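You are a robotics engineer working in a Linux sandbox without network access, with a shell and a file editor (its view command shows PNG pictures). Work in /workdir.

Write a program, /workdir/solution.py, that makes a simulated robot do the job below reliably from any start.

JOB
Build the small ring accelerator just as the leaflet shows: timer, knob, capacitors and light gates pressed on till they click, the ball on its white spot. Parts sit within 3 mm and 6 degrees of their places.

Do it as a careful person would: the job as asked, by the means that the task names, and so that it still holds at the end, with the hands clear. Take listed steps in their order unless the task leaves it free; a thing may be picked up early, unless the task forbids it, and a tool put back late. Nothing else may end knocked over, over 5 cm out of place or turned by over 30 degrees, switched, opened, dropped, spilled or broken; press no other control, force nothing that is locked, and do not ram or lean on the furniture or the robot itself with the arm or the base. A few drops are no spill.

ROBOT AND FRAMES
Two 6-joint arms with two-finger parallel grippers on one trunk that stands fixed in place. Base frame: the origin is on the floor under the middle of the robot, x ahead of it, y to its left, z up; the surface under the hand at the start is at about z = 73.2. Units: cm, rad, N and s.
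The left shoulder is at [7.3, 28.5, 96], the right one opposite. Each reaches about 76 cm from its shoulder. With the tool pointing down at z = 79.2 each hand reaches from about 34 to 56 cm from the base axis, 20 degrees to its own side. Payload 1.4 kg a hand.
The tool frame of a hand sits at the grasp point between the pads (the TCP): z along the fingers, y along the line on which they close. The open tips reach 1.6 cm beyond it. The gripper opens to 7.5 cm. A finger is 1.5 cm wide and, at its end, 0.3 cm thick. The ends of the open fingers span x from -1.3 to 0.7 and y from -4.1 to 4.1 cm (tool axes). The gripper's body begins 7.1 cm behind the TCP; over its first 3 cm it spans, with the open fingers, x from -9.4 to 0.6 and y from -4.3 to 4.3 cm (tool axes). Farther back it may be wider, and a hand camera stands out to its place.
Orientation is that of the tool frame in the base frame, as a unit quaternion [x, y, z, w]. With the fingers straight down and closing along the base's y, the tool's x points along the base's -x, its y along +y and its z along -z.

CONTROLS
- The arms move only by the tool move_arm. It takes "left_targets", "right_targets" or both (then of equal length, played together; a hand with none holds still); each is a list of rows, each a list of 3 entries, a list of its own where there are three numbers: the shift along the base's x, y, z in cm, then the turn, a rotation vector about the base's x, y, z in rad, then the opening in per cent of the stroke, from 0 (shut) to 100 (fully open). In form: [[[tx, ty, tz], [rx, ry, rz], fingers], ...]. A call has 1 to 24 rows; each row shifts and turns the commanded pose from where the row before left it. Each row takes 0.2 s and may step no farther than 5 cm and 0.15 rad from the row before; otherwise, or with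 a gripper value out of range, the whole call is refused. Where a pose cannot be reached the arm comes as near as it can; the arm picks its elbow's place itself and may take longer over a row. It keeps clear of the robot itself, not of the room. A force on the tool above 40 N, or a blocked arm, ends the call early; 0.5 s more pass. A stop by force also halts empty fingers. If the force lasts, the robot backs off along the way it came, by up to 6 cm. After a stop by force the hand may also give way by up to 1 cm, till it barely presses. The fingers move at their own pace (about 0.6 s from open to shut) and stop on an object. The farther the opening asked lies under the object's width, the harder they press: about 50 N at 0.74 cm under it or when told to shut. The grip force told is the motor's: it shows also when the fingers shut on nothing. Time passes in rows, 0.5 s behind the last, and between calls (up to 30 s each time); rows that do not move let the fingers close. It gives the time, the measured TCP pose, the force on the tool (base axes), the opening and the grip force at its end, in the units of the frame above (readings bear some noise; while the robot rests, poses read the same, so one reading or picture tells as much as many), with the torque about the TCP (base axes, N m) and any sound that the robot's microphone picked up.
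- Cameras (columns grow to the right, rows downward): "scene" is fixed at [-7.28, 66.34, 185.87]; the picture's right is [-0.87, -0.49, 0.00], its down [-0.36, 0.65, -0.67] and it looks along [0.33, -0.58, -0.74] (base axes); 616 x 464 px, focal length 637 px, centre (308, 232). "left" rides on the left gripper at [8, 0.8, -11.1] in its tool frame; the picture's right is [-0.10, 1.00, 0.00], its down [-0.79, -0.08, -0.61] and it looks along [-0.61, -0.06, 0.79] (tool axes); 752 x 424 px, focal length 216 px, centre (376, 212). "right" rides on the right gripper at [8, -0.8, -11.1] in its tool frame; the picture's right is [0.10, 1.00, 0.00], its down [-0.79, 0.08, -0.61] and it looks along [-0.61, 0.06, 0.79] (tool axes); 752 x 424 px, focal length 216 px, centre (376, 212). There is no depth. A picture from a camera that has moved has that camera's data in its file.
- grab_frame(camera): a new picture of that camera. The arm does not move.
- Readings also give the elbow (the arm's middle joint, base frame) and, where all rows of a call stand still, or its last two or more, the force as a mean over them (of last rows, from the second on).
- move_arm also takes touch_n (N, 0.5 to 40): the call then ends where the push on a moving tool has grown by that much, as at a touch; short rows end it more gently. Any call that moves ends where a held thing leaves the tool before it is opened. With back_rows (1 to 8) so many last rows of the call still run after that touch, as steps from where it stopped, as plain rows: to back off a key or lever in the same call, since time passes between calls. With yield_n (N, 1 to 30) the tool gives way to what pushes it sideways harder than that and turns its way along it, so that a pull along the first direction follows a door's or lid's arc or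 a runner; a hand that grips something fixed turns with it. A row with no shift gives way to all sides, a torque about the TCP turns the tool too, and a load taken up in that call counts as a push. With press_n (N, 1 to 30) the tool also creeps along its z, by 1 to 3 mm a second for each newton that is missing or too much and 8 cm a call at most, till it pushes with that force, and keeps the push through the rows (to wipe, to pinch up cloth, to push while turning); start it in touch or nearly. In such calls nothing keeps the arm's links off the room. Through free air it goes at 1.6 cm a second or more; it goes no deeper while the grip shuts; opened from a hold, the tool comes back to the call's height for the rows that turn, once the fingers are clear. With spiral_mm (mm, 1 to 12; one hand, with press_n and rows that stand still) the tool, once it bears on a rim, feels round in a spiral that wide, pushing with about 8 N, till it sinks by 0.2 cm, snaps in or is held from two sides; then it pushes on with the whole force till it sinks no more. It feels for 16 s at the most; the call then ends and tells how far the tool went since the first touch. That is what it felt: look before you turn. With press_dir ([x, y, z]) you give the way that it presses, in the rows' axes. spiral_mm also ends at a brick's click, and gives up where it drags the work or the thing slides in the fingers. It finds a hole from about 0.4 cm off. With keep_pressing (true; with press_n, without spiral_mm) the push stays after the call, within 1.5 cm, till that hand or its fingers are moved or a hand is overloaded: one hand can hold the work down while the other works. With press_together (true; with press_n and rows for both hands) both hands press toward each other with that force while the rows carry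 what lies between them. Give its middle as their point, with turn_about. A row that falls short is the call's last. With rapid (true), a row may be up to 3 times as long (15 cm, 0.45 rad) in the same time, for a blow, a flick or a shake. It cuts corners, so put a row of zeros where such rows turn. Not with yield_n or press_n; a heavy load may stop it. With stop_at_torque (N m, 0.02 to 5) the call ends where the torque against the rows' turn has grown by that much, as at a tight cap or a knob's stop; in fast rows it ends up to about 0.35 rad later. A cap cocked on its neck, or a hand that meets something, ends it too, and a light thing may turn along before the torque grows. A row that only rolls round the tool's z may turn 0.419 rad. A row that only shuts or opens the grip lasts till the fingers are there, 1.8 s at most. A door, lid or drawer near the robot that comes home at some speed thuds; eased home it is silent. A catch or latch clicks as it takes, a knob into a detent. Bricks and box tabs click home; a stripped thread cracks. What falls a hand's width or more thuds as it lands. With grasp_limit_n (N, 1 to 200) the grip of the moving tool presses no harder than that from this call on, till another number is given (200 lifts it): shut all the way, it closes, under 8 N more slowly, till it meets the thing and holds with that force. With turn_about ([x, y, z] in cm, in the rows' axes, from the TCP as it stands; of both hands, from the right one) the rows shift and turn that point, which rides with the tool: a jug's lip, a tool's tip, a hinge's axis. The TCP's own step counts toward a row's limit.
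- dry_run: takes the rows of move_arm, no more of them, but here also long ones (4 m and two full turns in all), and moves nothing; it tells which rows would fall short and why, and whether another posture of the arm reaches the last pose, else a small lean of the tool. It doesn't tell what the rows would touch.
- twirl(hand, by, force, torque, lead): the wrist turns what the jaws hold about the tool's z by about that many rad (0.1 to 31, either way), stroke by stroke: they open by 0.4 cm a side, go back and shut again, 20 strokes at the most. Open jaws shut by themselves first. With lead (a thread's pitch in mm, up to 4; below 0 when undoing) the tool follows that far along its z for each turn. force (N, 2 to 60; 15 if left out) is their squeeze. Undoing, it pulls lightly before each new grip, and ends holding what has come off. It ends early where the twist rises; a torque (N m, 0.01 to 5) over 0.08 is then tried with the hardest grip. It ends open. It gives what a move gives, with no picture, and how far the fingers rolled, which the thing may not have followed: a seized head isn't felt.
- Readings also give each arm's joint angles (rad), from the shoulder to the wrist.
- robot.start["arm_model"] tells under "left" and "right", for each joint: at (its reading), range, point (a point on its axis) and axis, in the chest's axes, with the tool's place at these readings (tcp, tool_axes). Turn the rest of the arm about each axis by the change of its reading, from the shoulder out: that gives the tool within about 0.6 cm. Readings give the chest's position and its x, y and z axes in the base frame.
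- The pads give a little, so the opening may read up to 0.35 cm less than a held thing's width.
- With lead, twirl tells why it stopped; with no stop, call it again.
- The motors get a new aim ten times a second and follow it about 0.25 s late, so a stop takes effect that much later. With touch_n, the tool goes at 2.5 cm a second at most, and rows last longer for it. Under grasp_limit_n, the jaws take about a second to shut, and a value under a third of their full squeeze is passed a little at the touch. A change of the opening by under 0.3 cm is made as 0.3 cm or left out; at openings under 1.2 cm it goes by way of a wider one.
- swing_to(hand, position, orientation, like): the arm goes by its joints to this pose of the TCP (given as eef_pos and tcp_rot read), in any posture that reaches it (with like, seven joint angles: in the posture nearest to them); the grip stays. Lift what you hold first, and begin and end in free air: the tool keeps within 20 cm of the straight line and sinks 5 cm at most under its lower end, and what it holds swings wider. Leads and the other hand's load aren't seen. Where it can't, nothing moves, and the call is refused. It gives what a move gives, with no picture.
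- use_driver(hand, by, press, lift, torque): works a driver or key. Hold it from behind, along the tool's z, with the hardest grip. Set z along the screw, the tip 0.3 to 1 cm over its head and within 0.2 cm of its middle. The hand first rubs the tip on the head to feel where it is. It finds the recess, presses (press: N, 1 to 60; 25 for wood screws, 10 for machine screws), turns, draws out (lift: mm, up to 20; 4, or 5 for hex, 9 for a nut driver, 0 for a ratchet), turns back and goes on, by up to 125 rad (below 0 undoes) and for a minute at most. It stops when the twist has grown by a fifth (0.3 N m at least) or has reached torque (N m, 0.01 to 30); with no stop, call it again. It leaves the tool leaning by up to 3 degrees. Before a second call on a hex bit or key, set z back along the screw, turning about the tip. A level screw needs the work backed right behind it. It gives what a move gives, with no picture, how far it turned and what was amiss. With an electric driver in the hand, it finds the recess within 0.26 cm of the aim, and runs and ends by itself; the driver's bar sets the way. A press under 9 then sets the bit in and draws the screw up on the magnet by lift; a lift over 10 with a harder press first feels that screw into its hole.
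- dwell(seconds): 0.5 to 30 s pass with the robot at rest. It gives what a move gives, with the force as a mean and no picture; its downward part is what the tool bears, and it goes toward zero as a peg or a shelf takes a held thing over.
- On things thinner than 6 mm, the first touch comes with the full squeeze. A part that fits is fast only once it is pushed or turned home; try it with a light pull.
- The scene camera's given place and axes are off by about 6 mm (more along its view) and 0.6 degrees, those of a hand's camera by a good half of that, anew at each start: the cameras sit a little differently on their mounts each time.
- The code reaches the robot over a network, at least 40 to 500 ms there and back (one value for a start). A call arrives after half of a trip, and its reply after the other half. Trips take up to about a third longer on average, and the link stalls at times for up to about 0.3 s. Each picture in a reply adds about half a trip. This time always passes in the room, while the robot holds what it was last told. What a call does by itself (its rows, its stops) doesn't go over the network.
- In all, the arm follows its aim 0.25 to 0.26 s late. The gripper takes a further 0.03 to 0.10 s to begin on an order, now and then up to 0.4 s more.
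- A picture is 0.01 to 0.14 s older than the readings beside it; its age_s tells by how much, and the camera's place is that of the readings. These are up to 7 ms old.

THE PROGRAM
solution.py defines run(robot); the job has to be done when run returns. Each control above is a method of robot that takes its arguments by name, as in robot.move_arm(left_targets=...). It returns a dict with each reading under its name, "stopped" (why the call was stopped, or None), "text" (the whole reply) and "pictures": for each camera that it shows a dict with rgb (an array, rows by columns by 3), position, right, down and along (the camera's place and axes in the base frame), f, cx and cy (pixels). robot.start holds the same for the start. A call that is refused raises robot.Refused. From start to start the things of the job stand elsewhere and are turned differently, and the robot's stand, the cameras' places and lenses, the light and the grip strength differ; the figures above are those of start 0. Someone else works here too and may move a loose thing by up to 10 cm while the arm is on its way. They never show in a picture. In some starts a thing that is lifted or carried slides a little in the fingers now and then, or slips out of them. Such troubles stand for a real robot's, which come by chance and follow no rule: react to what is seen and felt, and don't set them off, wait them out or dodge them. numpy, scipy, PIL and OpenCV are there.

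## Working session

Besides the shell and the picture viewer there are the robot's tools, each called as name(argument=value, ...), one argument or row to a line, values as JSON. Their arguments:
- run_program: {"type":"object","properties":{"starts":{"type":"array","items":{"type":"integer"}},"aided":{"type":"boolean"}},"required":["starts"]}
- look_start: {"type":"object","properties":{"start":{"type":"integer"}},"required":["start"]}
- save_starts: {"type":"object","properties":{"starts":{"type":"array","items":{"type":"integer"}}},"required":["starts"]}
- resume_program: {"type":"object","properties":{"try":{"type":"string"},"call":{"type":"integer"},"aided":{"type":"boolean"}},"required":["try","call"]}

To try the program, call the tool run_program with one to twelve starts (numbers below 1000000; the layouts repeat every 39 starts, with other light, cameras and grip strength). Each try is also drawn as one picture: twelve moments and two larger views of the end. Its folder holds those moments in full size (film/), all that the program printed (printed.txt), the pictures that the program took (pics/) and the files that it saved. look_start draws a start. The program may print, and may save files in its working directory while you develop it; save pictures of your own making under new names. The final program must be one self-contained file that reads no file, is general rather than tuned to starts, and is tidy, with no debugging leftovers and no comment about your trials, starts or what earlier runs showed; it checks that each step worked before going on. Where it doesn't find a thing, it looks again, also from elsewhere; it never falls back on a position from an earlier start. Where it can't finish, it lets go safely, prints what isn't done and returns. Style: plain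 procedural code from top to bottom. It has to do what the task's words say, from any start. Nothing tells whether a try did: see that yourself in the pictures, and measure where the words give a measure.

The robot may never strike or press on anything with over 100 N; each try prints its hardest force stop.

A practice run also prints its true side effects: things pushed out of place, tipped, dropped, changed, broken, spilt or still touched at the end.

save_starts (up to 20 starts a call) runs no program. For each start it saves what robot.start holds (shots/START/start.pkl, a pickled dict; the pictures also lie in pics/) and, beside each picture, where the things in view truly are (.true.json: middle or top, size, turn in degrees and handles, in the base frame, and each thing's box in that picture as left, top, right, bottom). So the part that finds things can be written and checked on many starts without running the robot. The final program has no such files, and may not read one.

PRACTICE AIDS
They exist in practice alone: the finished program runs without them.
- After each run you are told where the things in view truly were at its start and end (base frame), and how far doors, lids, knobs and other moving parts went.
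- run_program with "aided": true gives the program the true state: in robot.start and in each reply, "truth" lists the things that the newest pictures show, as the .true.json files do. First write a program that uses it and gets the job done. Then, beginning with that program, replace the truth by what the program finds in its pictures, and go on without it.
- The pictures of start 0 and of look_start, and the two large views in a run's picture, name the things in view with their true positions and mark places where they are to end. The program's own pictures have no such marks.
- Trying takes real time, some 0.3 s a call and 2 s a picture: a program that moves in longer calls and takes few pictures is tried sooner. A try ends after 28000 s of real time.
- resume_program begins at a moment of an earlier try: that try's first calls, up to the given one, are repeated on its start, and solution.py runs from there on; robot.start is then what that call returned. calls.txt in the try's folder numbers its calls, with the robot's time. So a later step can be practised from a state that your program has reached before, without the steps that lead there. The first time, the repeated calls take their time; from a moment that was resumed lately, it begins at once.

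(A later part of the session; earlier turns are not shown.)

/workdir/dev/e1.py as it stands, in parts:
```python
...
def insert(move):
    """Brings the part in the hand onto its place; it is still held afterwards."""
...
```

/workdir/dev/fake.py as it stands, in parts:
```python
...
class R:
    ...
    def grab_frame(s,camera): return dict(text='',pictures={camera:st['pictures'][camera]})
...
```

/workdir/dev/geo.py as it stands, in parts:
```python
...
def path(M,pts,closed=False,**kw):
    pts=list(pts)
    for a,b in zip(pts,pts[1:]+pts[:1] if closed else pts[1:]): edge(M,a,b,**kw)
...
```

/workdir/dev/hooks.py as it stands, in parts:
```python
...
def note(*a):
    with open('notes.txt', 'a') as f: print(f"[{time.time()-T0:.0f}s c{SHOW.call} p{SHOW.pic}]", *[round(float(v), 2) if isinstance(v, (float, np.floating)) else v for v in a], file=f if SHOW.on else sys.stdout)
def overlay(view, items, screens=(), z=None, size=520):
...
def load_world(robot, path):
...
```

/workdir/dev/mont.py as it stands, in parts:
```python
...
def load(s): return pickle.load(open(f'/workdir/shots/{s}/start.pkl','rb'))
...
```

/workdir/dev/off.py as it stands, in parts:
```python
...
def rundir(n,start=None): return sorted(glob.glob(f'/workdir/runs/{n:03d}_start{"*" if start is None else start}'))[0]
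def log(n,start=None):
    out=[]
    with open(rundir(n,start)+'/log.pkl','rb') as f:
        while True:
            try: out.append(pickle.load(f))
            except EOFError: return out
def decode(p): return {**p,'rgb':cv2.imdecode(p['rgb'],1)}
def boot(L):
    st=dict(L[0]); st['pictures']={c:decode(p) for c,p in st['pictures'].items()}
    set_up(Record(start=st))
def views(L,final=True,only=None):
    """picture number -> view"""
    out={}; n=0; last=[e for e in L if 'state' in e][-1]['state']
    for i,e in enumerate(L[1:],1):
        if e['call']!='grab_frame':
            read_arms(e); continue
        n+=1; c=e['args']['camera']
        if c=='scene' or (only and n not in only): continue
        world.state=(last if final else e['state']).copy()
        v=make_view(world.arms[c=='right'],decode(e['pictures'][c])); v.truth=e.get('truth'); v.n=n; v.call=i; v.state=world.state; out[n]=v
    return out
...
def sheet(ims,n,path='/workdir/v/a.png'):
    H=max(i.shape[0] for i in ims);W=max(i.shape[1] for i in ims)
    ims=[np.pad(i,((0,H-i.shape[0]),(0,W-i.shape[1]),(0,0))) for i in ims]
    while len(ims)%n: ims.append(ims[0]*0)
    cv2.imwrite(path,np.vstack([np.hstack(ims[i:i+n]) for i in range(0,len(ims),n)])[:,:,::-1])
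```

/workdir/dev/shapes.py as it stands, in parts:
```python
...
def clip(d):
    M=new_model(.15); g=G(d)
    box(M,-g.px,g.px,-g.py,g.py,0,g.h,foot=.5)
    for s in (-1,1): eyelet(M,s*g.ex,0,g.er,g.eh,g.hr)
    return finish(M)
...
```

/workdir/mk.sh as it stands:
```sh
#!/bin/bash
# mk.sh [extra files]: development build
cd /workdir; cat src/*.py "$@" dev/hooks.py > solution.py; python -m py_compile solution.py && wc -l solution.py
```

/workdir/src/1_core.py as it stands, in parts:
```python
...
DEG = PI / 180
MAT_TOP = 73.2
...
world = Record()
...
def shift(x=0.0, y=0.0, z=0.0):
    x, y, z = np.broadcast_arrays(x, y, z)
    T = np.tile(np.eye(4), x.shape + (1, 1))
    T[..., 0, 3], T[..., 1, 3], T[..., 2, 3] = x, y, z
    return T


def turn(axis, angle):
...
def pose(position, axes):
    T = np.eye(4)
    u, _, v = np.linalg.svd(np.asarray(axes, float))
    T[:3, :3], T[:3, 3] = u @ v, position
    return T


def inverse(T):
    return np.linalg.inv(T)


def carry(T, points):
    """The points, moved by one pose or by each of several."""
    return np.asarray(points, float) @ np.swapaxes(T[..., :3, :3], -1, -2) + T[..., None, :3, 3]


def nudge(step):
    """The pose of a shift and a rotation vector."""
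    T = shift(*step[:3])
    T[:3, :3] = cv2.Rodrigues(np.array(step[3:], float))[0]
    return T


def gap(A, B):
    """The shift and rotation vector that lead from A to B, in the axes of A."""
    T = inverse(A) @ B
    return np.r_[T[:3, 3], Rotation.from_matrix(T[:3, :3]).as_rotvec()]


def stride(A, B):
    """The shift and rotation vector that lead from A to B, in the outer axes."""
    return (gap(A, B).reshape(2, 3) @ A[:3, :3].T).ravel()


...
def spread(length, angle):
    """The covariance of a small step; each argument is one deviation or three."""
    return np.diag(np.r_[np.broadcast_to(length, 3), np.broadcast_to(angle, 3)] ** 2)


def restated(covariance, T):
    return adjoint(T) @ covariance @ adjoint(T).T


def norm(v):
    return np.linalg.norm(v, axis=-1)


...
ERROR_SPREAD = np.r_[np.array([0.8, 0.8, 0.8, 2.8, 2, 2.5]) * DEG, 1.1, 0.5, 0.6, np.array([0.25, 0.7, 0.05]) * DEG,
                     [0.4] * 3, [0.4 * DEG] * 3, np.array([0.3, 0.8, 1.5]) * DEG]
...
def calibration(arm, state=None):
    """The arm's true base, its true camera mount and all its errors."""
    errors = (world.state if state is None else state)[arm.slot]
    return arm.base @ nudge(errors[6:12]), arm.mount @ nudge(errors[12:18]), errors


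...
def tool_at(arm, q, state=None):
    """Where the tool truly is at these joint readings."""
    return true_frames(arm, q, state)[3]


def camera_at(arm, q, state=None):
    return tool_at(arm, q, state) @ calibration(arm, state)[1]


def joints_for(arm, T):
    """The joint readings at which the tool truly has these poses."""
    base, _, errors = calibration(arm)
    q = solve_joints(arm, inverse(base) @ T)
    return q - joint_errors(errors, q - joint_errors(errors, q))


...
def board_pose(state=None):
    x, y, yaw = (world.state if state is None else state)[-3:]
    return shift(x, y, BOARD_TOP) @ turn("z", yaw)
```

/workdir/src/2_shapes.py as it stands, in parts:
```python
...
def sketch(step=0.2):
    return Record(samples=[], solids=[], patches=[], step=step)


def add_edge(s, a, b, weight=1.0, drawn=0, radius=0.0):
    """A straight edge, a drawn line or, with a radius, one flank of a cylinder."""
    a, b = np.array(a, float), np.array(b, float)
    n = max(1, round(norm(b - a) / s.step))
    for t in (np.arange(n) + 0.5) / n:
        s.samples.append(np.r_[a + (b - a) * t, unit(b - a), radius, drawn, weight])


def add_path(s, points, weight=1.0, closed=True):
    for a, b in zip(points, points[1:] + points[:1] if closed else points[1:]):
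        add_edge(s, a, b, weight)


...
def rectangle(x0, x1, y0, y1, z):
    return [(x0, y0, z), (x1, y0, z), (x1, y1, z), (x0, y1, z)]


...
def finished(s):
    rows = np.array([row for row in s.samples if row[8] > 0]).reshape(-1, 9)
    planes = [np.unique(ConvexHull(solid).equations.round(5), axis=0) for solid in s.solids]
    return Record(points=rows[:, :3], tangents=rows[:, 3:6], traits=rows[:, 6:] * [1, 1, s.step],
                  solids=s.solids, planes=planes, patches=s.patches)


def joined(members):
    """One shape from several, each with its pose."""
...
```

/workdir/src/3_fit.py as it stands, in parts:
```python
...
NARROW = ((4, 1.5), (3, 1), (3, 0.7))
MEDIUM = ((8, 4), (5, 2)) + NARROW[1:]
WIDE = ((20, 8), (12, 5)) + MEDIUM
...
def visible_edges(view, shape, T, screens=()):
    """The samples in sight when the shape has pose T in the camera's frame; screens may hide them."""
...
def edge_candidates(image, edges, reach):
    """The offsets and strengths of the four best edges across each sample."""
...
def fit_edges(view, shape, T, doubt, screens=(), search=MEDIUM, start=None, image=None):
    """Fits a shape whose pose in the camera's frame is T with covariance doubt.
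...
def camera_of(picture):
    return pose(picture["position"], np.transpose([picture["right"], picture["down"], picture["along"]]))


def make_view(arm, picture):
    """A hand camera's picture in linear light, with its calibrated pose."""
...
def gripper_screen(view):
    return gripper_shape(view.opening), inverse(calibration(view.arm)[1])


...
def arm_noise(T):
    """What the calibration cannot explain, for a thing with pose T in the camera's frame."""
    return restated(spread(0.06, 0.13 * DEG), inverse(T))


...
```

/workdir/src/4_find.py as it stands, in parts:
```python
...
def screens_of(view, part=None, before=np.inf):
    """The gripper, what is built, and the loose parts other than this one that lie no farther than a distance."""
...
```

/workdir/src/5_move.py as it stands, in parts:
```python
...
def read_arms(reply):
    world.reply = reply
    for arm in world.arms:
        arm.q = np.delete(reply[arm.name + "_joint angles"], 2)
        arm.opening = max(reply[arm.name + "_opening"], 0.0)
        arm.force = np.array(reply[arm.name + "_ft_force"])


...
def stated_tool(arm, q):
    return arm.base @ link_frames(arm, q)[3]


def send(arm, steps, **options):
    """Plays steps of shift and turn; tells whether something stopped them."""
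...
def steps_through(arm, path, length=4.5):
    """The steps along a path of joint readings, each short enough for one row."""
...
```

```bash
cd /workdir && cat > dev/mat.py <<'E'
# collect mat and board measurements from a logged try
from off import *
S.note=lambda *a:None
r,s=map(int,sys.argv[1:3])
L=log(r,s); boot(L)
cps=sorted(glob.glob(rundir(r,s)+'/cp/*.pkl'))
load_world(None,cps[0]); m=np.array(world.mat)
def side(a,b):
    k=sketch(1.0); add_edge(k,a,b); return finished(k)
cx,cy=m[:2].mean(),m[2:].mean()
k=sketch(1.0); add_path(k,rectangle(-19,19,-49,49,0)); MAT=finished(k)
out=[]; n=0; ims=[]
for i,e in enumerate(L[1:],1):
    if e['call']!='grab_frame': read_arms(e); continue
    n+=1
    c=[f for f in cps if int(f[-8:-4])<=i]
    if c and c[-1]!=getattr(world,'cp',0): 
        q=[(a.q,a.opening) for a in world.arms]; load_world(None,c[-1]); world.cp=c[-1]
        for a,(x,y) in zip(world.arms,q): a.q,a.opening=x,y
    cam=e['args']['camera']; world.state=e['state'] if c else pickle.load(open(cps[0],'rb'))['state']
    v=make_view(world.arms[cam=='right'],decode(e['pictures'][cam]))
    red, green, _ = np.moveaxis(v.light + 0.004, 2, 0)
    tot=v.light.sum(2,keepdims=True)
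    T=inverse(v.pose)@shift(cx,cy,MAT_TOP); scr=screens_of(v,before=np.inf)
    warm=np.dstack([np.log(red / green).clip(-0.5, 0.5)+1]*3)
    d=restated(spread(1.0,1.5*DEG),inverse(T))
    f=fit_edges(v,MAT,T,d,scr,WIDE[:3],image=warm)
    f=fit_edges(v,MAT,f.pose,d,scr,NARROW[1:])
    ed=visible_edges(v,MAT,f.pose,scr)
    rec=dict(n=n,arm=cam,q=v.q,focal=v.focal,centre=v.centre,load=e is None)
    if len(ed.points)>8:
        off,st=edge_candidates(v.light,ed,3); good=(st[:,0]>0.08)&(abs(off[:,0])<2.5)
        rec['mat']=(ed.points[good],(ed.pixels+off[:,:1]*ed.normals)[good],ed.normals[good],ed.weights[good])
        print(n,cam,round(f.score,2),round(f.support),good.sum(),gap(T,f.pose)[:3].round(1),(inverse(f.pose)[:3,3]-inverse(T)[:3,3]).round(1)) if len(sys.argv)>3 else 0
    st0,db=world.state.copy(),world.doubt.copy()
    Tb=inverse(v.pose)@board_pose(); fb=fit_edges(v,world.built,Tb,spread(0.3,1*DEG),[scr[0]]+scr[2:],MEDIUM)
    if fb.score>0.45 and fb.support>60: rec['board']=(fb.pose,fb.information)
    rec['opening']=v.opening
    out.append(rec)
pickle.dump(dict(views=out,state=world.state,mat=(cx,cy),mounts=[a.mount for a in world.arms]),open(f'/tmp/mat_{r}_{s}.pkl','wb'))
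E
cd dev && time python mat.py 10 7 v; python mat.py 10 6 & python mat.py 10 16; wait; python mat.py 10 0
```

```text
1 right 0.98 128 131 [-0.3 -0.2  0.7] [ 0.3  0.2 -0.7]
2 right 0.99 58 58 [0.1 0.  0.4] [-0.   0.  -0.4]
3 right 0.99 97 104 [ 0.1 -0.3  0.5] [-0.1  0.3 -0.5]
4 right 0.97 109 114 [ 0.1 -0.6  0.5] [-0.1  0.6 -0.5]
5 right 0.98 104 106 [-0.2 -0.1  0.5] [ 0.3  0.2 -0.5]
6 right 0.99 102 104 [-0.3  0.1  0.5] [ 0.3 -0.1 -0.5]
7 right 0.97 89 91 [-0.1  0.1  0.2] [ 0.1 -0.  -0.2]
8 right 0.99 113 116 [0.1 0.7 0.5] [ 0.1 -0.6 -0.5]
9 left 0.99 93 110 [0.3 0.5 0.4] [-0.2 -0.5 -0.4]
10 left 0.99 101 119 [0.1 0.7 0.5] [-0.  -0.7 -0.5]
11 left 0.97 121 152 [-0.3  0.9  0.6] [ 0.5 -0.7 -0.8]
12 left 0.98 104 135 [-0.3  0.3  0.2] [ 0.3 -0.3 -0.2]
13 left 0.99 90 94 [0.1 0.6 0.2] [-0.  -0.5 -0.3]
14 left 0.98 98 100 [-0.2  0.2  0.3] [ 0.2 -0.2 -0.3]
15 left 0.98 104 106 [-0.   0.3  0.3] [ 0.1 -0.2 -0.2]
16 left 0.98 117 135 [-0.2  0.8  0.3] [ 0.4 -0.6 -0.4]
17 left 0.99 112 121 [0.1 0.5 0.4] [ 0.2 -0.5 -0.4]
18 left 0.97 101 107 [0.2 1.1 0.4] [-0.  -1.1 -0.4]
19 left 0.98 113 120 [-0.3  1.   0.3] [ 0.5 -0.9 -0.3]
20 right 0.99 97 98 [-0.3 -0.2  0.5] [ 0.3  0.3 -0.4]
21 right 0.98 86 87 [ 0.3 -0.3  0.4] [-0.3  0.2 -0.5]
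22 right 0.99 61 62 [ 0.1 -0.5  0.5] [-0.2  0.5 -0.6]
23 right 0.99 65 66 [-0.3 -0.6  0.4] [ 0.2  0.6 -0.5]
24 right 0.99 114 139 [-0.1 -1.2  0.1] [ 0.   1.1 -0.3]
25 right 0.54 25 27 [-1.   0.3  1.5] [-0.5  0.1 -1.1]
real	0m4.361s
user	0m4.475s
sys	0m0.084s
Traceback (most recent call last):
  File "/workdir/dev/mat.py", line 24, in <module>
    T=inverse(v.pose)@shift(cx,cy,MAT_TOP); scr=screens_of(v,before=np.inf)
                                                ~~~~~~~~~~^^^^^^^^^^^^^^^^^
  File "/workdir/solution.py", line 995, in screens_of
    if norm(middle_of(other.kind, back @ other.pose)) < before or other.kind.colour == part.kind.colour:
                                                                                       ^^^^^^^^^
AttributeError: 'NoneType' object has no attribute 'kind'
```

```bash
cd /workdir && cat > dev/matba.py <<'E'
from off import *
from scipy.optimize import least_squares
np.set_printoptions(precision=2, linewidth=220)
U=np.r_[[DEG]*6,[1]*3,[DEG]*3,[1]*3,[DEG]*6]
for a in sys.argv[1:]:
    r,s=map(int,a.split(':')); L=log(r,s)[:1]; boot(L); D=pickle.load(open(f'/tmp/mat_{r}_{s}.pkl','rb')); V=D['views']
    if len(V)>90: V=V[:22]+V[22::3]
    x0=np.r_[D['state'],D['mat'],0,19,49,0]
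    sig=np.r_[ERROR_SPREAD,ERROR_SPREAD]
    def parts(x,v):
        arm=world.arms[v['arm']=='right']; back=inverse(camera_at(arm,v['q'],x[:45])); out=[]
        if 'mat' in v and len(v['mat'][0])>10:
            p,uv,nn,w=v['mat']; p=p*[x[48]/19,x[49]/49,1]; T=back@shift(x[45],x[46],MAT_TOP+x[50])@turn('z',x[47])
            P=carry(T,p); res=((P[:,:2]/P[:,2:]*v['focal']+v['centre']-uv)*nn).sum(1)
            out.append(('m',res*np.sqrt(w)/np.sqrt(1+w.sum()/20)))
        if 'board' in v:
            T,I=v['board']; g=gap(back@board_pose(x[:45]),T); C=np.linalg.inv(I+1e-3*np.eye(6))+arm_noise(T)
            out.append(('b',np.linalg.cholesky(np.linalg.inv(C)).T@g))
        return out
    def f(x): return np.concatenate([r for v in V for _,r in parts(x,v)]+[x[:42]/sig,[x[50]/0.001]])
    o=least_squares(f,x0,loss='soft_l1',x_scale=np.r_[sig,[.1,.1,.01,.1,.1,.01,.1,.1,.1]],max_nfev=12); x=o.x
    print(a,'mat',x[45:47],x[47]/DEG,2*x[48:50],'cost',o.cost,len(V))
    for k in (0,21): print('  ',(x[k:k+21]/U)[np.r_[0:12,18:21]],'\n  was',(x0[k:k+21]/U)[np.r_[0:12,18:21]])
    print('  chi',' '.join(f"{v['n']}{t}{(r@r):.0f}" for v in V for t,r in parts(x,v) if r@r>12))
    d=[ (tool_at(world.arms[v['arm']=='right'],v['q'],x[:45])[:3,3]-np.r_[x[42:44],0])-(tool_at(world.arms[v['arm']=='right'],v['q'],x0[:45])[:3,3]-np.r_[x0[42:44],0]) for v in V]
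    print('  change',np.abs(d).max(0),np.abs(d).mean(0))
E
cd dev && time python matba.py 10:7 10:0 10:16
```

```text
10:7 mat [ 41.31 -24.44] 0.1319035633886989 [38.84 99.8 ] cost 176.016520543981 25
   [ 0.05  0.73 -0.6   2.13  0.26 -1.37  0.63 -0.13 -0.41  0.26 -1.34 -0.   -0.09  0.04 -2.36] 
  was [ 0.    0.39 -0.19  1.66  0.22 -1.36  0.7  -0.13 -0.28  0.35 -1.38 -0.   -0.08  0.16 -0.73]
   [ 0.35 -0.22  0.25 -2.09  0.82 -2.64 -0.63  0.13 -0.62  0.01 -1.21  0.    0.19 -0.1  -0.76] 
  was [ 0.44  0.71  0.15 -2.57  0.84 -2.62 -0.72  0.13  0.09  0.01 -1.36  0.   -0.1  -0.22  0.85]
  chi 12b16 23m12 25m383
  change [0.07 0.14 0.54] [0.03 0.05 0.32]
10:0 mat [ 36.49 -34.29] 0.36694468209958325 [38.42 98.39] cost 427.2478942784413 32
   [ 0.32 -0.26 -0.63  1.34  2.17  2.2   0.31 -0.32 -0.65  0.1  -0.44 -0.   -0.21 -0.18 -0.97] 
  was [ 0.26 -0.15 -0.35  1.    2.07  2.35  0.19 -0.1  -0.37  0.18 -0.68 -0.   -0.22 -0.13 -1.13]
   [ 0.09  0.13  0.38 -1.48 -0.1  -1.06 -0.07  0.53 -0.26 -0.18 -1.1   0.    0.02 -0.28  0.33] 
  was [ 0.29  0.33  0.14 -1.63 -0.12 -0.93 -0.2   0.1  -0.09 -0.09 -0.83  0.   -0.12 -0.51  0.34]
  chi 1m19 1b17 3m17 3b71 4m13 4b93 5b63 6m20 6b36 7m16 7b46 8m12 8b14 9b17 10b49 11b83 12b56 13b14 14b53 15m15 15b55 16m17 16b24 17m21 17b39 18m63 18b24 19m39 20b56 21b38 23m25 24m17 24b68 25b72 26b40 27m15 27b64 28b49 29m21 30m18 32m25
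  change [0.12 0.5  0.21] [0.08 0.32 0.12]
10:16 mat [44.94 10.45] -0.09642832216085968 [38.83 99.95] cost 819.8659974807305 98
   [ 0.05 -0.59  0.07  4.18 -0.22  1.18  0.35  0.08 -0.8   0.01 -0.51 -0.    0.36 -0.89  1.22] 
  was [ 0.24 -0.57 -0.61  4.58 -0.16  1.1   0.37  0.18 -0.8   0.06 -0.51 -0.    0.37 -0.64  1.44]
   [ 0.27 -0.69  0.11  2.02  0.8   0.76 -0.35 -0.07 -0.8  -0.36 -0.62  0.    0.13 -0.08 -0.46] 
  was [ 0.18 -0.29 -0.28  2.1   0.87  0.56 -0.39 -0.19 -0.58 -0.31 -0.63  0.    0.08 -0.18  0.  ]
  chi 14m16 14b12 15m20 15b15 16b17 19m25 20b14 23m23 29m17 29b13 32m28 35m14 38m39 41m21 41b13 50m21 53m18 56m33 56b14 62m19 83m14 95m13 98b13 110m37 110b19 122m18 146m429 146b344 152b26 158m12 158b16 161m16 167m153 167b107 170m13 170b19 221m78 224m12 227m12 245m15 248m17 248b19
  change [0.23 0.2  0.28] [0.05 0.06 0.18]
real	0m29.241s
user	0m31.894s
sys	0m0.200s
```

```bash
cd /workdir/dev && sed -i 's/rectangle(-19,19,-49,49,0)/rectangle(-19.45,19.45,-49.95,49.95,0)/; s/screens_of(v,before=np.inf)/screens_of(v,Record(kind=Record(colour=0)))/' mat.py && sed -i 's/0,19,49,0\]/0,19.45,49.95,0]/; s/x\[48\]\/19,x\[49\]\/49/x[48]\/19.45,x[49]\/49.95/' matba.py && (python mat.py 10 6 & python mat.py 10 16; wait; python mat.py 10 0; python mat.py 10 7) 2>&1 | tail -3; cat >> matba.py <<'E'
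    for v in D['views']:
        c=sum(r@r for t,r in parts(x,v))
        if c>45 or v['q'][2]<0.55:
            k=21*(v['arm']=='right')
            def g(d):
                y=x.copy(); y[k:k+6]+=d; return np.concatenate([r for _,r in parts(y,v)]+[d/(1*DEG)])
            o=least_squares(g,np.zeros(6),loss='soft_l1'); print('   ',v['n'],v['arm'],v['q'],round(c),'->',round(2*o.cost),o.x/DEG)
E
python matba.py 10:7 10:0 10:6 10:16 | grep -v was | cut -c1-200
```

```text
10:7 mat [ 41.32 -24.45] 0.1319743341555472 [38.85 99.8 ] cost 161.18867781696827 25
   [ 0.05  0.75 -0.6   2.11  0.26 -1.37  0.62 -0.14 -0.39  0.26 -1.34 -0.   -0.1   0.03 -2.28] 
   [ 0.34 -0.25  0.24 -2.07  0.81 -2.65 -0.62  0.14 -0.61  0.01 -1.21  0.    0.17 -0.07 -0.73] 
  chi 12b16 23m12 25m288
  change [0.07 0.14 0.51] [0.04 0.05 0.3 ]
    9 left [ 1.01  1.18  0.54  1.14  1.29 -0.78] 14 -> 3 [ 0.14 -0.3   0.63 -0.36  0.08  0.09]
    25 right [-0.82  1.39  0.34  1.16  1.46 -0.23] 288 -> 4 [-1.21  0.7  -0.01 -0.76  0.42  0.9 ]
10:0 mat [ 36.54 -34.3 ] 0.507088737944253 [38.78 99.84] cost 113.45292048417107 32
   [ 0.28 -0.38 -0.88  1.52  2.13  2.31  0.14 -0.06 -0.6   0.04 -0.55 -0.   -0.15  0.13 -1.57] 
   [ 0.39 -0.02  0.41 -1.45 -0.14 -0.83 -0.14  0.06 -0.3  -0.1  -0.78  0.    0.02 -0.9  -1.28] 
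  chi 10b13 11b17 15m12 23m19
  change [0.19 0.1  0.15] [0.07 0.03 0.1 ]
    31 right [-1.05  1.27  0.54  1.24  1.71  0.78] 1 -> 0 [-0.08  0.03 -0.02 -0.04 -0.05 -0.03]
10:6 mat [36.39 -9.27] 0.2075910137103355 [38.79 99.7 ] cost 181.7558869934148 57
   [ 0.02  0.34  0.41  1.17  0.26 -0.04  0.53  0.03 -0.27  0.01 -1.69 -0.    0.13 -0.28 -0.29] 
   [ 0.31  0.08  0.8  -2.65  0.03  0.7  -0.53 -0.03 -0.24 -0.05 -1.3   0.    0.13 -0.43  1.66] 
  chi 14b13 32b52 34b20 47b22 48b26 49m12
  change [nan nan nan] [nan nan nan]
    32 right [-1.04  0.64  2.02  0.52  0.9   1.57] 57 -> 12 [ 0.54 -0.37  0.05 -0.08  0.61  0.26]
10:16 mat [44.95 10.45] -0.09254102274331033 [38.85 99.96] cost 790.8024990440686 98
   [ 0.05 -0.56  0.06  4.17 -0.23  1.17  0.35  0.07 -0.78  0.01 -0.52 -0.    0.35 -0.9   1.26] 
   [ 0.26 -0.66  0.11  1.96  0.78  0.76 -0.35 -0.07 -0.81 -0.37 -0.64  0.    0.12 -0.02 -0.75] 
  chi 9m13 14m15 14b13 15m19 15b16 16b18 19m23 20b14 23m25 29m16 29b14 32m21 35m13 38m29 41m20 41b14 50m20 53m17 56m32 56b14 62m13 83m14 98b14 110m36 110b19 122m16 146m423 146b344 152b27 158m15 158b17
  change [0.23 0.19 0.31] [0.05 0.06 0.19]
    2 right [0.76 1.01 0.52 1.41 1.6  0.24] 5 -> 2 [-0.08 -0.24  0.45 -0.2  -0.06 -0.  ]
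    45 left [1.05 1.35 0.41 1.26 1.4  1.83] 71 -> 9 [ 0.31 -0.3   0.63 -0.13  0.34  0.13]
    48 right [ 0.52  0.39  2.15  0.73  1.62 -0.47] 67 -> 0 [ 0.11 -0.   -0.08 -0.11 -0.07 -0.12]
    56 left [0.96 1.21 0.77 1.09 1.56 0.95] 47 -> 4 [-0.1  -0.1   0.36 -0.42  0.11 -0.08]
    108 left [ 0.37  1.19  0.64  1.09  1.5  -0.42] 147 -> 12 [-0.05  0.57 -0.63  0.27 -0.37 -0.55]
    109 left [ 0.37  1.2   0.66  1.05  1.51 -0.42] 65 -> 9 [-0.07 -0.97  2.08 -1.08 -0.08 -0.08]
    110 left [ 0.37  1.19  0.64  1.08  1.51 -0.42] 55 -> 6 [ 0.06 -0.78  1.68 -0.87 -0.08 -0.11]
    111 left [-0.11  1.17  0.73  1.11  1.75 -1.84] 67 -> 0 [-0.23  0.2   0.15  0.05 -0.12 -0.18]
    112 left [-0.11  1.27  0.75  1.01  1.75 -1.84] 147 -> 0 [-0.03  0.13  0.18  0.18 -0.1  -0.02]
    136 left [-0.58  1.23  0.52  1.32  1.58  1.31] 2416 -> 3 [-0.09  0.68  1.06  0.56 -0.05  0.41]
    144 left [0.69 1.23 0.51 1.05 1.79 0.66] 42 -> 7 [ 0.11 -0.49  1.09 -0.69 -0.23 -0.06]
    145 left [0.7  1.27 0.49 1.06 1.8  0.65] 59 -> 13 [ 0.08 -0.47  1.13 -0.71 -0.24 -0.01]
    146 left [0.69 1.23 0.47 1.09 1.79 0.65] 766 -> 42 [-0.3   0.59 -0.41  0.77 -0.44 -0.01]
    147 left [-0.33  1.16  0.89  0.18  1.93  0.3 ] 1449 -> 0 [-0.05 -0.44 -0.28 -0.04  0.    0.08]
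    148 left [-0.32  1.19  1.08 -0.05  1.91  0.24] 759 -> 0 [-0.02 -0.37 -0.08  0.24 -0.19  0.22]
    166 left [0.67 1.2  0.57 1.33 1.51 0.54] 159 -> 11 [ 0.05 -1.54  2.6  -1.04 -0.08 -0.06]
    167 left [0.66 1.28 0.4  1.33 1.48 0.53] 263 -> 24 [-0.04 -0.25  1.12 -0.38 -0.28 -0.16]
    168 left [0.67 1.23 0.49 1.25 1.52 0.55] 110 -> 19 [-0.02 -0.79  1.93 -1.01 -0.08 -0.09]
    169 left [ 1.13  1.25  0.71  1.12  1.63 -1.61] 49 -> 14 [-0.23 -0.32  0.41  0.01 -0.49 -0.08]
    170 left [ 1.1   1.26  0.46  1.34  1.57 -1.54] 32 -> 8 [ 0.03 -0.23  0.53 -0.35 -0.4  -0.17]
    171 left [ 1.11  1.26  0.68  1.13  1.58 -1.52] 47 -> 16 [-0.26 -0.34  0.62 -0.22 -0.49 -0.11]
    183 left [0.95 1.13 0.8  0.99 1.56 0.89] 57 -> 3 [ 0.15 -0.29  0.74 -0.62  0.12 -0.18]
```

```bash
cd /workdir/dev && cat > t3.py <<'E'
from off import *
ims=[]
k=sketch(1.0); add_path(k,rectangle(-19.42,19.42,-49.95,49.95,0)); MAT=finished(k)
for s,cp,n,m in ((7,53,25,(41.32,-24.45,.13)),(16,823,136,(44.95,10.45,-.09))):
    L=log(10,s); boot(L); load_world(None, rundir(10,s)+f'/cp/{cp:04d}.pkl'); st=world.state.copy()
    v=views(L,final=False,only=[n])[n]; back=inverse(v.pose); e=L[v.call]; a=v.arm.name
    print(e['pictures'][a]['age_s'], v.q.round(4), L[v.call-1][a+'_joint angles'], L[v.call-1]['time_s'],L[v.call-2].get('time_s'), L[v.call+1].get('time_s'), len(L[v.call-1]['args'][a+'_targets']), L[v.call-1][a+'_ft_force'])
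    print([l for l in L[v.call-1]['text'].split('\n') if not l.startswith(('left','right','chest'))])
    print(np.array([r[0]+r[1] for r in L[v.call-1]['args'][a+'_targets']])[-4:])
    ims.append(overlay(v,[(MAT,back@shift(m[0],m[1],MAT_TOP)@turn('z',m[2]*DEG)),gripper_screen(v)]+[(p.kind.shape,back@p.pose) for p in world.parts if p.pose is not None and norm(p.pose[:2,3]-v.pose[:2,3])<30],z=1.3))
sheet(ims,1)
E
python t3.py
```

```text
0.025 [-0.82  1.39  0.34  1.16  1.46 -0.23] [-0.815, 1.391, 0.0, 0.337, 1.166, 1.463, -0.229] 90.8 None 122.1 24 [1.6, -1.7, -0.6]
['time_s: 90.8']
[[ 1.54 -1.49 -3.79  0.01  0.    0.03]
 [ 1.18 -1.11 -4.08  0.01  0.    0.03]
 [ 0.8  -0.71 -4.3   0.01 -0.    0.03]
 [ 0.    0.    0.    0.    0.    0.  ]]
0.022 [-0.58  1.23  0.52  1.32  1.58  1.31] [-0.578, 1.206, 0.0, 0.543, 1.306, 1.588, 1.318] 1105.3 None 1107.0 11 [0.4, 0.1, -0.3]
['time_s: 1105.3']
[[-0.89  3.96 -0.02  0.04  0.02  0.03]
 [-1.3   3.85 -0.01  0.04  0.02  0.03]
 [-1.7   3.7  -0.    0.03  0.02  0.03]
 [ 0.    0.    0.    0.    0.    0.  ]]
```

View /workdir/v/a.png

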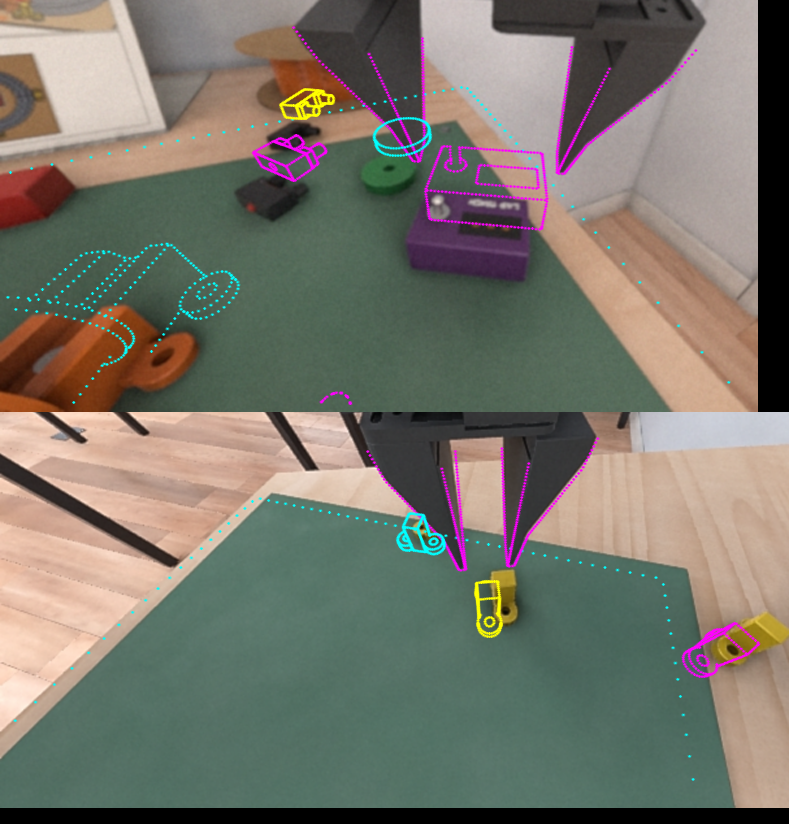

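```bash
cd /workdir/dev && cat > t3.py <<'E'
from off import *
np.set_printoptions(precision=3)
ims=[]
k=sketch(0.5); add_path(k,rectangle(-19.42,19.42,-49.95,49.95,0)); MAT=finished(k)
for s,cp,n,m in ((7,53,25,(41.32,-24.45,.13)),(16,823,136,(44.95,10.45,-.09))):
    L=log(10,s); boot(L); load_world(None, rundir(10,s)+f'/cp/{cp:04d}.pkl'); st=world.state.copy()
    v=views(L,final=False,only=[n])[n]; back=inverse(v.pose); e=L[v.call]; a=v.arm.name
    M=shift(m[0],m[1],MAT_TOP)@turn('z',m[2]*DEG)
    allp=joined([(MAT,M)]+[(p.kind.shape,p.pose) for p in world.parts if p.pose is not None and norm(p.pose[:2,3]-v.pose[:2,3])<30])
    best=None; rng=np.random.default_rng(0)
    for t in range(150):
        T=nudge(rng.normal(size=6)*[1,1,1,.03,.03,.03]*1.5)@back
        f=fit_edges(v,allp,T,restated(spread(2,4*DEG),inverse(T)),[gripper_screen(v)],WIDE)
        if best is None or f.support>best.support: best=f
    C=inverse(best.pose); print(best.score,best.support,stride(v.pose,C)*[1,1,1,57,57,57])
    tool=C@inverse(calibration(v.arm)[1]); print(' tool',stride(tool_at(v.arm,v.q),tool)*[1,1,1,57,57,57]); print(' q',v.q,joints_for(v.arm,tool))
    ims.append(overlay(v,[(allp,best.pose)],z=1.3))
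    for i in (-3,-1,1): 
        e=L[v.call+i] if v.call+i<len(L) else {}
        print(i,e.get('time_s'),e.get(a+'_joint angles'),e.get(a+'_eef_pos'),e.get(a+'_elbow'))
    print(stated_tool(v.arm,v.q)[:3,3])
sheet(ims,1)
E
python t3.py
```

```text
0.6316047286154443 430.30718021510074 [ 0.747 -0.959  1.368 -2.717 -2.608 -0.239]
 tool [ 1.085 -1.376  2.073 -2.717 -2.608 -0.239]
 q [-0.815  1.39   0.341  1.158  1.461 -0.229] [-0.817    nan    nan    nan  1.461 -0.229]
-3 84.5 [-0.794, 1.098, 0.0, 0.815, 1.265, 1.569, -1.78] [38.45, -69.08, 81.38] [23.91, -48.19, 107.99]
-1 90.8 [-0.815, 1.391, 0.0, 0.337, 1.166, 1.463, -0.229] [44.23, -69.36, 78.43] [25.21, -50.39, 100.72]
1 122.1 [-0.813, 1.389, 0.0, 0.344, 1.154, 1.463, -0.229] [44.41, -69.46, 78.42] [25.23, -50.29, 100.81]
[ 44.3   -69.442  78.427]
0.7124738624546902 239.77776328300519 [-0.226 -0.276 -0.69  -1.145  1.972  0.686]
 tool [-0.72  -0.537 -0.765 -1.145  1.972  0.686]
 q [-0.58   1.227  0.522  1.324  1.585  1.314] [-0.579  1.224  0.56   1.328  1.586  1.328]
-3 1101.5 [0.065, 0.757, 0.0, 1.511, 0.761, 1.208, 1.649] [50.71, 17.05, 82.77] [26.1, 28.7, 115.21]
-1 1105.3 [-0.578, 1.206, 0.0, 0.543, 1.306, 1.588, 1.318] [52.43, 55.5, 82.8] [28.41, 44.5, 105.39]
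1 1107.0 [-0.576, 1.216, 0.0, 0.494, 1.326, 1.588, 1.318] [52.83, 55.72, 83.62] [28.39, 44.61, 105.2]
[52.186 55.463 82.367]
```

```bash
cd /workdir/dev && cat > t3.py <<'E'
from off import *
np.set_printoptions(precision=3)
L=log(10,6); boot(L)
print([j['range'] for j in L[0]['arm_model']['right']['joints']] if 'joints' in L[0]['arm_model']['right'] else L[0]['arm_model']['right'].keys())
for r,s in ((10,6),(10,7),(10,16),(10,0),(8,5),(8,8),(8,15),(8,19)):
    L=log(r,s); boot(L); n=0
    for i,e in enumerate(L[1:],1):
        if e['call']!='grab_frame': read_arms(e); last=e; continue
        n+=1; c=e['args']['camera']; arm=world.arms[c=='right']; p=e['pictures'][c]
        T=camera_of(p)@inverse(arm.stated_mount); d=stride(stated_tool(arm,arm.q),T)*[10,10,10,57,57,57]
        if norm(d[:3])>3 or norm(d[3:])>.5 or arm.q[2]<0.5: print(r,s,n,c,arm.q,d.round(1),p['age_s'],len(last['args'][c+'_targets']))
E
python t3.py
```

```text
dict_keys(['at', 'range', 'point', 'axis', 'slides', 'tcp', 'tool_axes'])
10 6 57 right [ 0.578  1.381  0.281  1.475  1.719 -1.703] [ 0.4  0.3 -2.4 -0.4  0.3  0.1] 0.05 18
10 7 9 left [ 1.018  1.187  0.508  1.154  1.29  -0.777] [ 0.4  3.1 -2.8  0.4  0.3  0. ] 0.026 3
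10 7 25 right [-0.815  1.391  0.337  1.166  1.463 -0.229] [ 1.  -0.7 -0.3 -0.1 -0.3  0. ] 0.025 24
10 16 11 left [ 0.407  0.358  2.025  0.201  1.234 -0.579] [-0.8  2.8 -1.   0.3  0.1  0.2] 0.043 11
10 16 45 left [1.054 1.363 0.389 1.274 1.4   1.829] [ 0.6  0.6  0.  -0.1  0.  -0. ] 0.048 4
10 16 56 left [0.96  1.21  0.77  1.086 1.559 0.949] [-3.  -0.4 -0.6  0.2  0.3 -0.2] 0.037 1
10 16 72 left [ 0.723  0.469  2.054  0.55   1.599 -1.599] [-0.7  3.  -1.4  0.2 -0.   0.2] 0.042 2
10 16 106 left [-0.244  0.469  1.936  0.698  1.401 -1.819] [-1.5  2.7 -0.4  0.2 -0.   0.2] 0.025 17
10 16 109 left [ 0.365  1.199  0.648  1.054  1.511 -0.422] [-2.2 -0.1 -2.1  0.3  0.3 -0.1] 0.03 1
10 16 127 left [ 0.243  0.948  1.33   0.815  1.74  -1.45 ] [-2.7  0.9 -2.7  0.3  0.1 -0.2] 0.027 1
10 16 135 left [0.065 0.757 1.511 0.761 1.208 1.649] [ 0.5  2.7 -1.4 -0.2  0.1  0.1] 0.03 1
10 16 136 left [-0.578  1.206  0.543  1.306  1.588  1.318] [-2.3 -0.7 -5.1 -0.7  0.7 -0.1] 0.022 11
10 16 141 left [0.744 1.072 0.796 1.175 1.555 0.73 ] [-0.  -1.7  2.5 -0.2 -0.2 -0.1] 0.042 1
10 16 145 left [0.695 1.271 0.483 1.056 1.799 0.653] [-0.7  0.3 -1.1  0.1  0.1 -0. ] 0.053 1
10 16 146 left [0.695 1.23  0.449 1.084 1.796 0.649] [-4.8  3.6 -5.9  0.9  1.2  0. ] 0.038 1
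10 16 167 left [0.663 1.279 0.394 1.335 1.484 0.532] [-0.6  0.3 -0.2  0.   0.2  0. ] 0.021 5
10 16 168 left [0.67  1.237 0.478 1.253 1.515 0.553] [-1.9 -0.9 -0.4  0.1  0.1 -0.2] 0.033 4
10 16 170 left [ 1.101  1.297  0.384  1.381  1.564 -1.541] [ 0.1  2.2 -0.   0.1 -0.3  0.1] 0.037 4
10 16 171 left [ 1.108  1.274  0.628  1.159  1.569 -1.52 ] [-1.8  3.  -2.7  0.4 -0.2 -0.1] 0.04 1Traceback (most recent call last):
  File "/workdir/dev/t3.py", line 11, in <module>
    if norm(d[:3])>3 or norm(d[3:])>.5 or arm.q[2]<0.5: print(r,s,n,c,arm.q,d.round(1),p['age_s'],len(last['args'][c+'_targets']))
                                                                                                      ~~~~~~~~~~~~^^^^^^^^^^^^^^
KeyError: 'scene_targets'
```

```bash
cd /workdir && cat > dev/t_x.py <<'E'


def run(robot):
    set_up_resume(robot, '/workdir/runs/010_start7/cp/0053.pkl')
    arm = world.arms[1]
    def shots(tag):
        for k in range(3):
            r = robot.grab_frame(camera='right'); v = make_view(arm, r['pictures']['right'])
            note(tag, k, (v.q * 1000).round(), r['pictures']['right']['age_s'])
            if k:
                read_arms(robot.dwell(seconds=0.5)); note('   dwell', (arm.q * 1000).round(), arm.force)
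    shots('as was')
    q0 = arm.q.copy()
    for elbow in (0.8, 0.6, 0.5, 0.42, 0.36):
        q = q0 + (elbow - q0[2]) * np.array([0, -0.48, 1, -0.52, 0, 0])
        high = q + [0, -0.3, 0.3, 0, 0, 0.3]
        send(arm, steps_through(arm, [arm.q, high]))
        send(arm, steps_through(arm, [arm.q, q]) + [np.zeros(6)])
        note('moved', (arm.q * 1000).round(), (q * 1000).round())
        shots(str(elbow))


def set_up_resume(robot, path):
    load_world(robot, path)
    read_arms(robot.start)
    for arm in world.arms: arm.aim = stated_tool(arm, arm.q)
E
./mk.sh dev/t_x.py; sed -n 52,58p runs/010_start7/calls.txt | cut -c1-120; python - <<'E'
import sys; sys.path.insert(0,'/workdir/dev')
from off import *
L=log(10,7); print(L[0]['arm_model']['right']['range'], L[0]['arm_model']['right']['slides'])
E
```

```text
2007 solution.py
52 84.5 s move_arm
53 84.6 s grab_frame
54 90.8 s move_arm
55 91.0 s grab_frame
56 122.1 s move_arm
[[-2.58309, 3.01942], [-1.53589, 2.05949], [0.0, 0.0], [0.03491, 3.05433], [-1.53589, 1.53589], [0.03491, 3.10669], [-2.05949, 2.05949]] [False, False, False, False, False, False, False]
```

resume_program(
  try="010_start7",
  call=54,
  aided=true,
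)

```text
start 7: the program ran to its end; ended at 122 s after 40 calls; force stops 0; side effects: none; picture: runs/011_start7/film.png
truly, at the start (base frame, cm): ring board middle [40.9, -23.8, 74.7], turned -94.0 degrees; track curve middle [26.8, 6.2, 74.5], turned -8.0 degrees; track curve middle [35.1, 8.7, 74.5], turned 4.0 degrees; track curve middle [43.6, 5.0, 74.5], turned -2.0 degrees; track curve middle [57.9, 2.9, 74.5], turned -75.0 degrees; orange coil stage middle [41.4, -53.4, 75.6], turned -16.0 degrees; blue coil stage middle [28.2, -50.0, 75.6], turned -83.0 degrees; lock clip middle [61.6, 19.4, 74.8], turned -98.0 degrees; lock clip middle [27.6, 22.5, 74.9], turned 67.0 degrees; lock clip middle [46.0, 28.9, 74.7], turned 114.0 degrees; lock clip middle [47.2, 16.5, 74.9], turned -93.0 degrees; lock clip middle [51.0, 16.5, 74.9], turned -75.0 degrees; lock clip middle [50.9, 22.9, 74.9], turned 113.0 degrees; running ball middle [37.9, -61.4, 73.9], turned 128.0 degrees; light gate middle [53.7, -58.9, 73.9], turned -49.0 degrees; light gate middle [61.9, -59.4, 73.8], turned -30.0 degrees
truly, at the end (base frame, cm): ring board middle [40.9, -23.8, 74.7], turned -94.0 degrees; track curve middle [26.8, 6.2, 74.5], turned -8.0 degrees; track curve middle [35.1, 8.7, 74.5], turned 4.0 degrees; track curve middle [43.6, 5.0, 74.5], turned -2.0 degrees; track curve middle [57.9, 2.9, 74.5], turned -75.0 degrees; orange coil stage middle [41.4, -53.4, 75.6], turned -16.0 degrees; blue coil stage middle [28.2, -50.0, 75.6], turned -83.0 degrees; lock clip middle [61.6, 19.4, 74.8], turned -98.0 degrees; lock clip middle [27.6, 22.5, 74.9], turned 67.0 degrees; lock clip middle [46.0, 28.9, 74.7], turned 114.0 degrees; lock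 clip middle [47.2, 16.5, 74.9], turned -93.0 degrees; lock clip middle [51.0, 16.5, 74.9], turned -75.0 degrees; lock clip middle [50.9, 22.9, 74.9], turned 113.0 degrees; running ball middle [37.9, -61.4, 73.9], turned 128.0 degrees; light gate middle [53.7, -58.9, 73.9], turned -49.0 degrees; light gate middle [61.9, -59.4, 73.8], turned -30.0 degrees
```

```bash
cd /workdir/dev && cut -c1-130 ../runs/011_start7/notes.txt | grep -v 'dwell' | head -40; cat > t3.py <<'E'
from off import *
np.set_printoptions(precision=2)
ims=[]
k=sketch(0.5); add_path(k,rectangle(-19.42,19.42,-49.95,49.95,0)); MAT=finished(k)
m=(41.32,-24.45,.13)
boot(log(10,7)); load_world(None, rundir(10,7)+f'/cp/0053.pkl'); L=log(11,7); L[0]['state']=world.state; read_arms(L[0])
M=shift(m[0],m[1],MAT_TOP)@turn('z',m[2]*DEG)
for n,v in views(L).items():
    back=inverse(v.pose)
    allp=joined([(MAT,M)]+[(p.kind.shape,p.pose) for p in world.parts if p.pose is not None and norm(p.pose[:2,3]-v.pose[:2,3])<30])
    best=None; rng=np.random.default_rng(0)
    for t in range(30):
        T=nudge(rng.normal(size=6)*[1,1,1,.03,.03,.03]*1.5*(t>0))@back
        f=fit_edges(v,allp,T,restated(spread(2,4*DEG),inverse(T)),[gripper_screen(v)],WIDE)
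        if best is None or f.support>best.support: best=f
        if best.score>.6: break
    C=inverse(best.pose); print(n,v.q[1:4],round(best.score,2),stride(v.pose,C)*[1,1,1,57,57,57])
E
python t3.py
```

```text
[115s c54 p25] as was 0 [-815. 1391.  339. 1156. 1462. -229.] 0.03
[117s c55 p26] as was 1 [-815. 1394.  333. 1156. 1462. -229.] 0.02
[119s c57 p27] as was 2 [-815. 1397.  335. 1157. 1461. -229.] 0.04
[124s c60 p27] moved [-810. 1162.  803.  934. 1473. -220.] [-815. 1172.  800.  916. 1463. -229.]
[125s c61 p28] 0.8 0 [-810. 1163.  803.  933. 1472. -221.] 0.02
[127s c62 p29] 0.8 1 [-810. 1163.  803.  933. 1472. -221.] 0.02
[129s c64 p30] 0.8 2 [-810. 1163.  802.  933. 1472. -221.] 0.02
[134s c67 p30] moved [-817. 1258.  621. 1018. 1463. -220.] [-815. 1268.  600. 1020. 1463. -229.]
[136s c68 p31] 0.6 0 [-817. 1258.  622. 1016. 1461. -221.] 0.02
[137s c69 p32] 0.6 1 [-817. 1259.  622. 1016. 1461. -221.] 0.02
[140s c71 p33] 0.6 2 [-817. 1258.  622. 1016. 1461. -221.] 0.02
[144s c74 p33] moved [-813. 1318.  466. 1103. 1468. -222.] [-815. 1316.  500. 1072. 1463. -229.]
[146s c75 p34] 0.5 0 [-814. 1317.  477. 1101. 1467. -222.] 0.03
[147s c76 p35] 0.5 1 [-814. 1317.  476. 1101. 1467. -222.] 0.04
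[150s c78 p36] 0.5 2 [-814. 1317.  478. 1100. 1467. -222.] 0.04
[154s c81 p36] moved [-813. 1344.  408. 1117. 1461. -225.] [-815. 1354.  420. 1114. 1463. -229.]
[155s c82 p37] 0.42 0 [-816. 1352.  384. 1123. 1458. -225.] 0.05
[157s c83 p38] 0.42 1 [-817. 1342.  412. 1115. 1458. -225.] 0.03
[160s c85 p39] 0.42 2 [-816. 1345.  408. 1118. 1458. -225.] 0.02
[164s c88 p39] moved [-815. 1398.  288. 1192. 1457. -227.] [-815. 1383.  360. 1145. 1463. -229.]
[166s c89 p40] 0.36 0 [-816. 1402.  284. 1195. 1456. -228.] 0.03
[167s c90 p41] 0.36 1 [-816. 1398.  290. 1191. 1456. -228.] 0.01
[169s c92 p42] 0.36 2 [-816. 1404.  287. 1198. 1456. -227.] 0.01
[171s c93 p42] END cpu 1.47
1 [1.39 0.34 1.16] 0.35 [ 1.47 -0.32 -1.04 -1.19 -5.67  2.1 ]
2 [1.39 0.33 1.16] 0.4 [ 1.08 -0.82  0.03 -0.16 -1.85  1.86]
3 [1.4  0.33 1.16] 0.62 [-0.17  0.01  0.02  0.39  0.41 -0.22]
4 [1.16 0.8  0.93] 0.6 [-0.05 -0.09  0.06  0.24  0.19 -0.13]
5 [1.16 0.8  0.93] 0.59 [-0.04 -0.1   0.06  0.24  0.18 -0.09]
6 [1.16 0.8  0.93] 0.59 [-0.04 -0.06  0.06  0.2   0.2  -0.16]
7 [1.26 0.62 1.02] 0.62 [0.05 0.03 0.05 0.35 0.29 0.05]
8 [1.26 0.62 1.02] 0.61 [0.05 0.03 0.05 0.33 0.27 0.05]
9 [1.26 0.62 1.02] 0.6 [0.06 0.03 0.05 0.35 0.3  0.06]
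10 [1.32 0.48 1.1 ] 0.62 [-0.08 -0.07  0.06  0.33  0.25 -0.15]
11 [1.32 0.48 1.1 ] 0.62 [-0.1  -0.06  0.05  0.37  0.24 -0.14]
12 [1.32 0.48 1.1 ] 0.61 [-0.1  -0.08  0.06  0.41  0.27 -0.12]
13 [1.35 0.38 1.12] 0.64 [ 0.21 -0.27  0.46 -0.51 -0.59 -0.06]
14 [1.34 0.41 1.12] 0.63 [ 0.02  0.06  0.05  0.31  0.26 -0.04]
15 [1.34 0.41 1.12] 0.62 [-0.03  0.01  0.01  0.4   0.28  0.  ]
16 [1.4  0.28 1.19] 0.63 [ 0.5  -0.51  0.64 -0.89 -0.92 -0.04]
17 [1.4  0.29 1.19] 0.61 [ 0.2  -0.18  0.17  0.17  0.14 -0.04]
18 [1.4  0.29 1.2 ] 0.63 [ 0.09 -0.11  0.04  0.44  0.37 -0.05]
```

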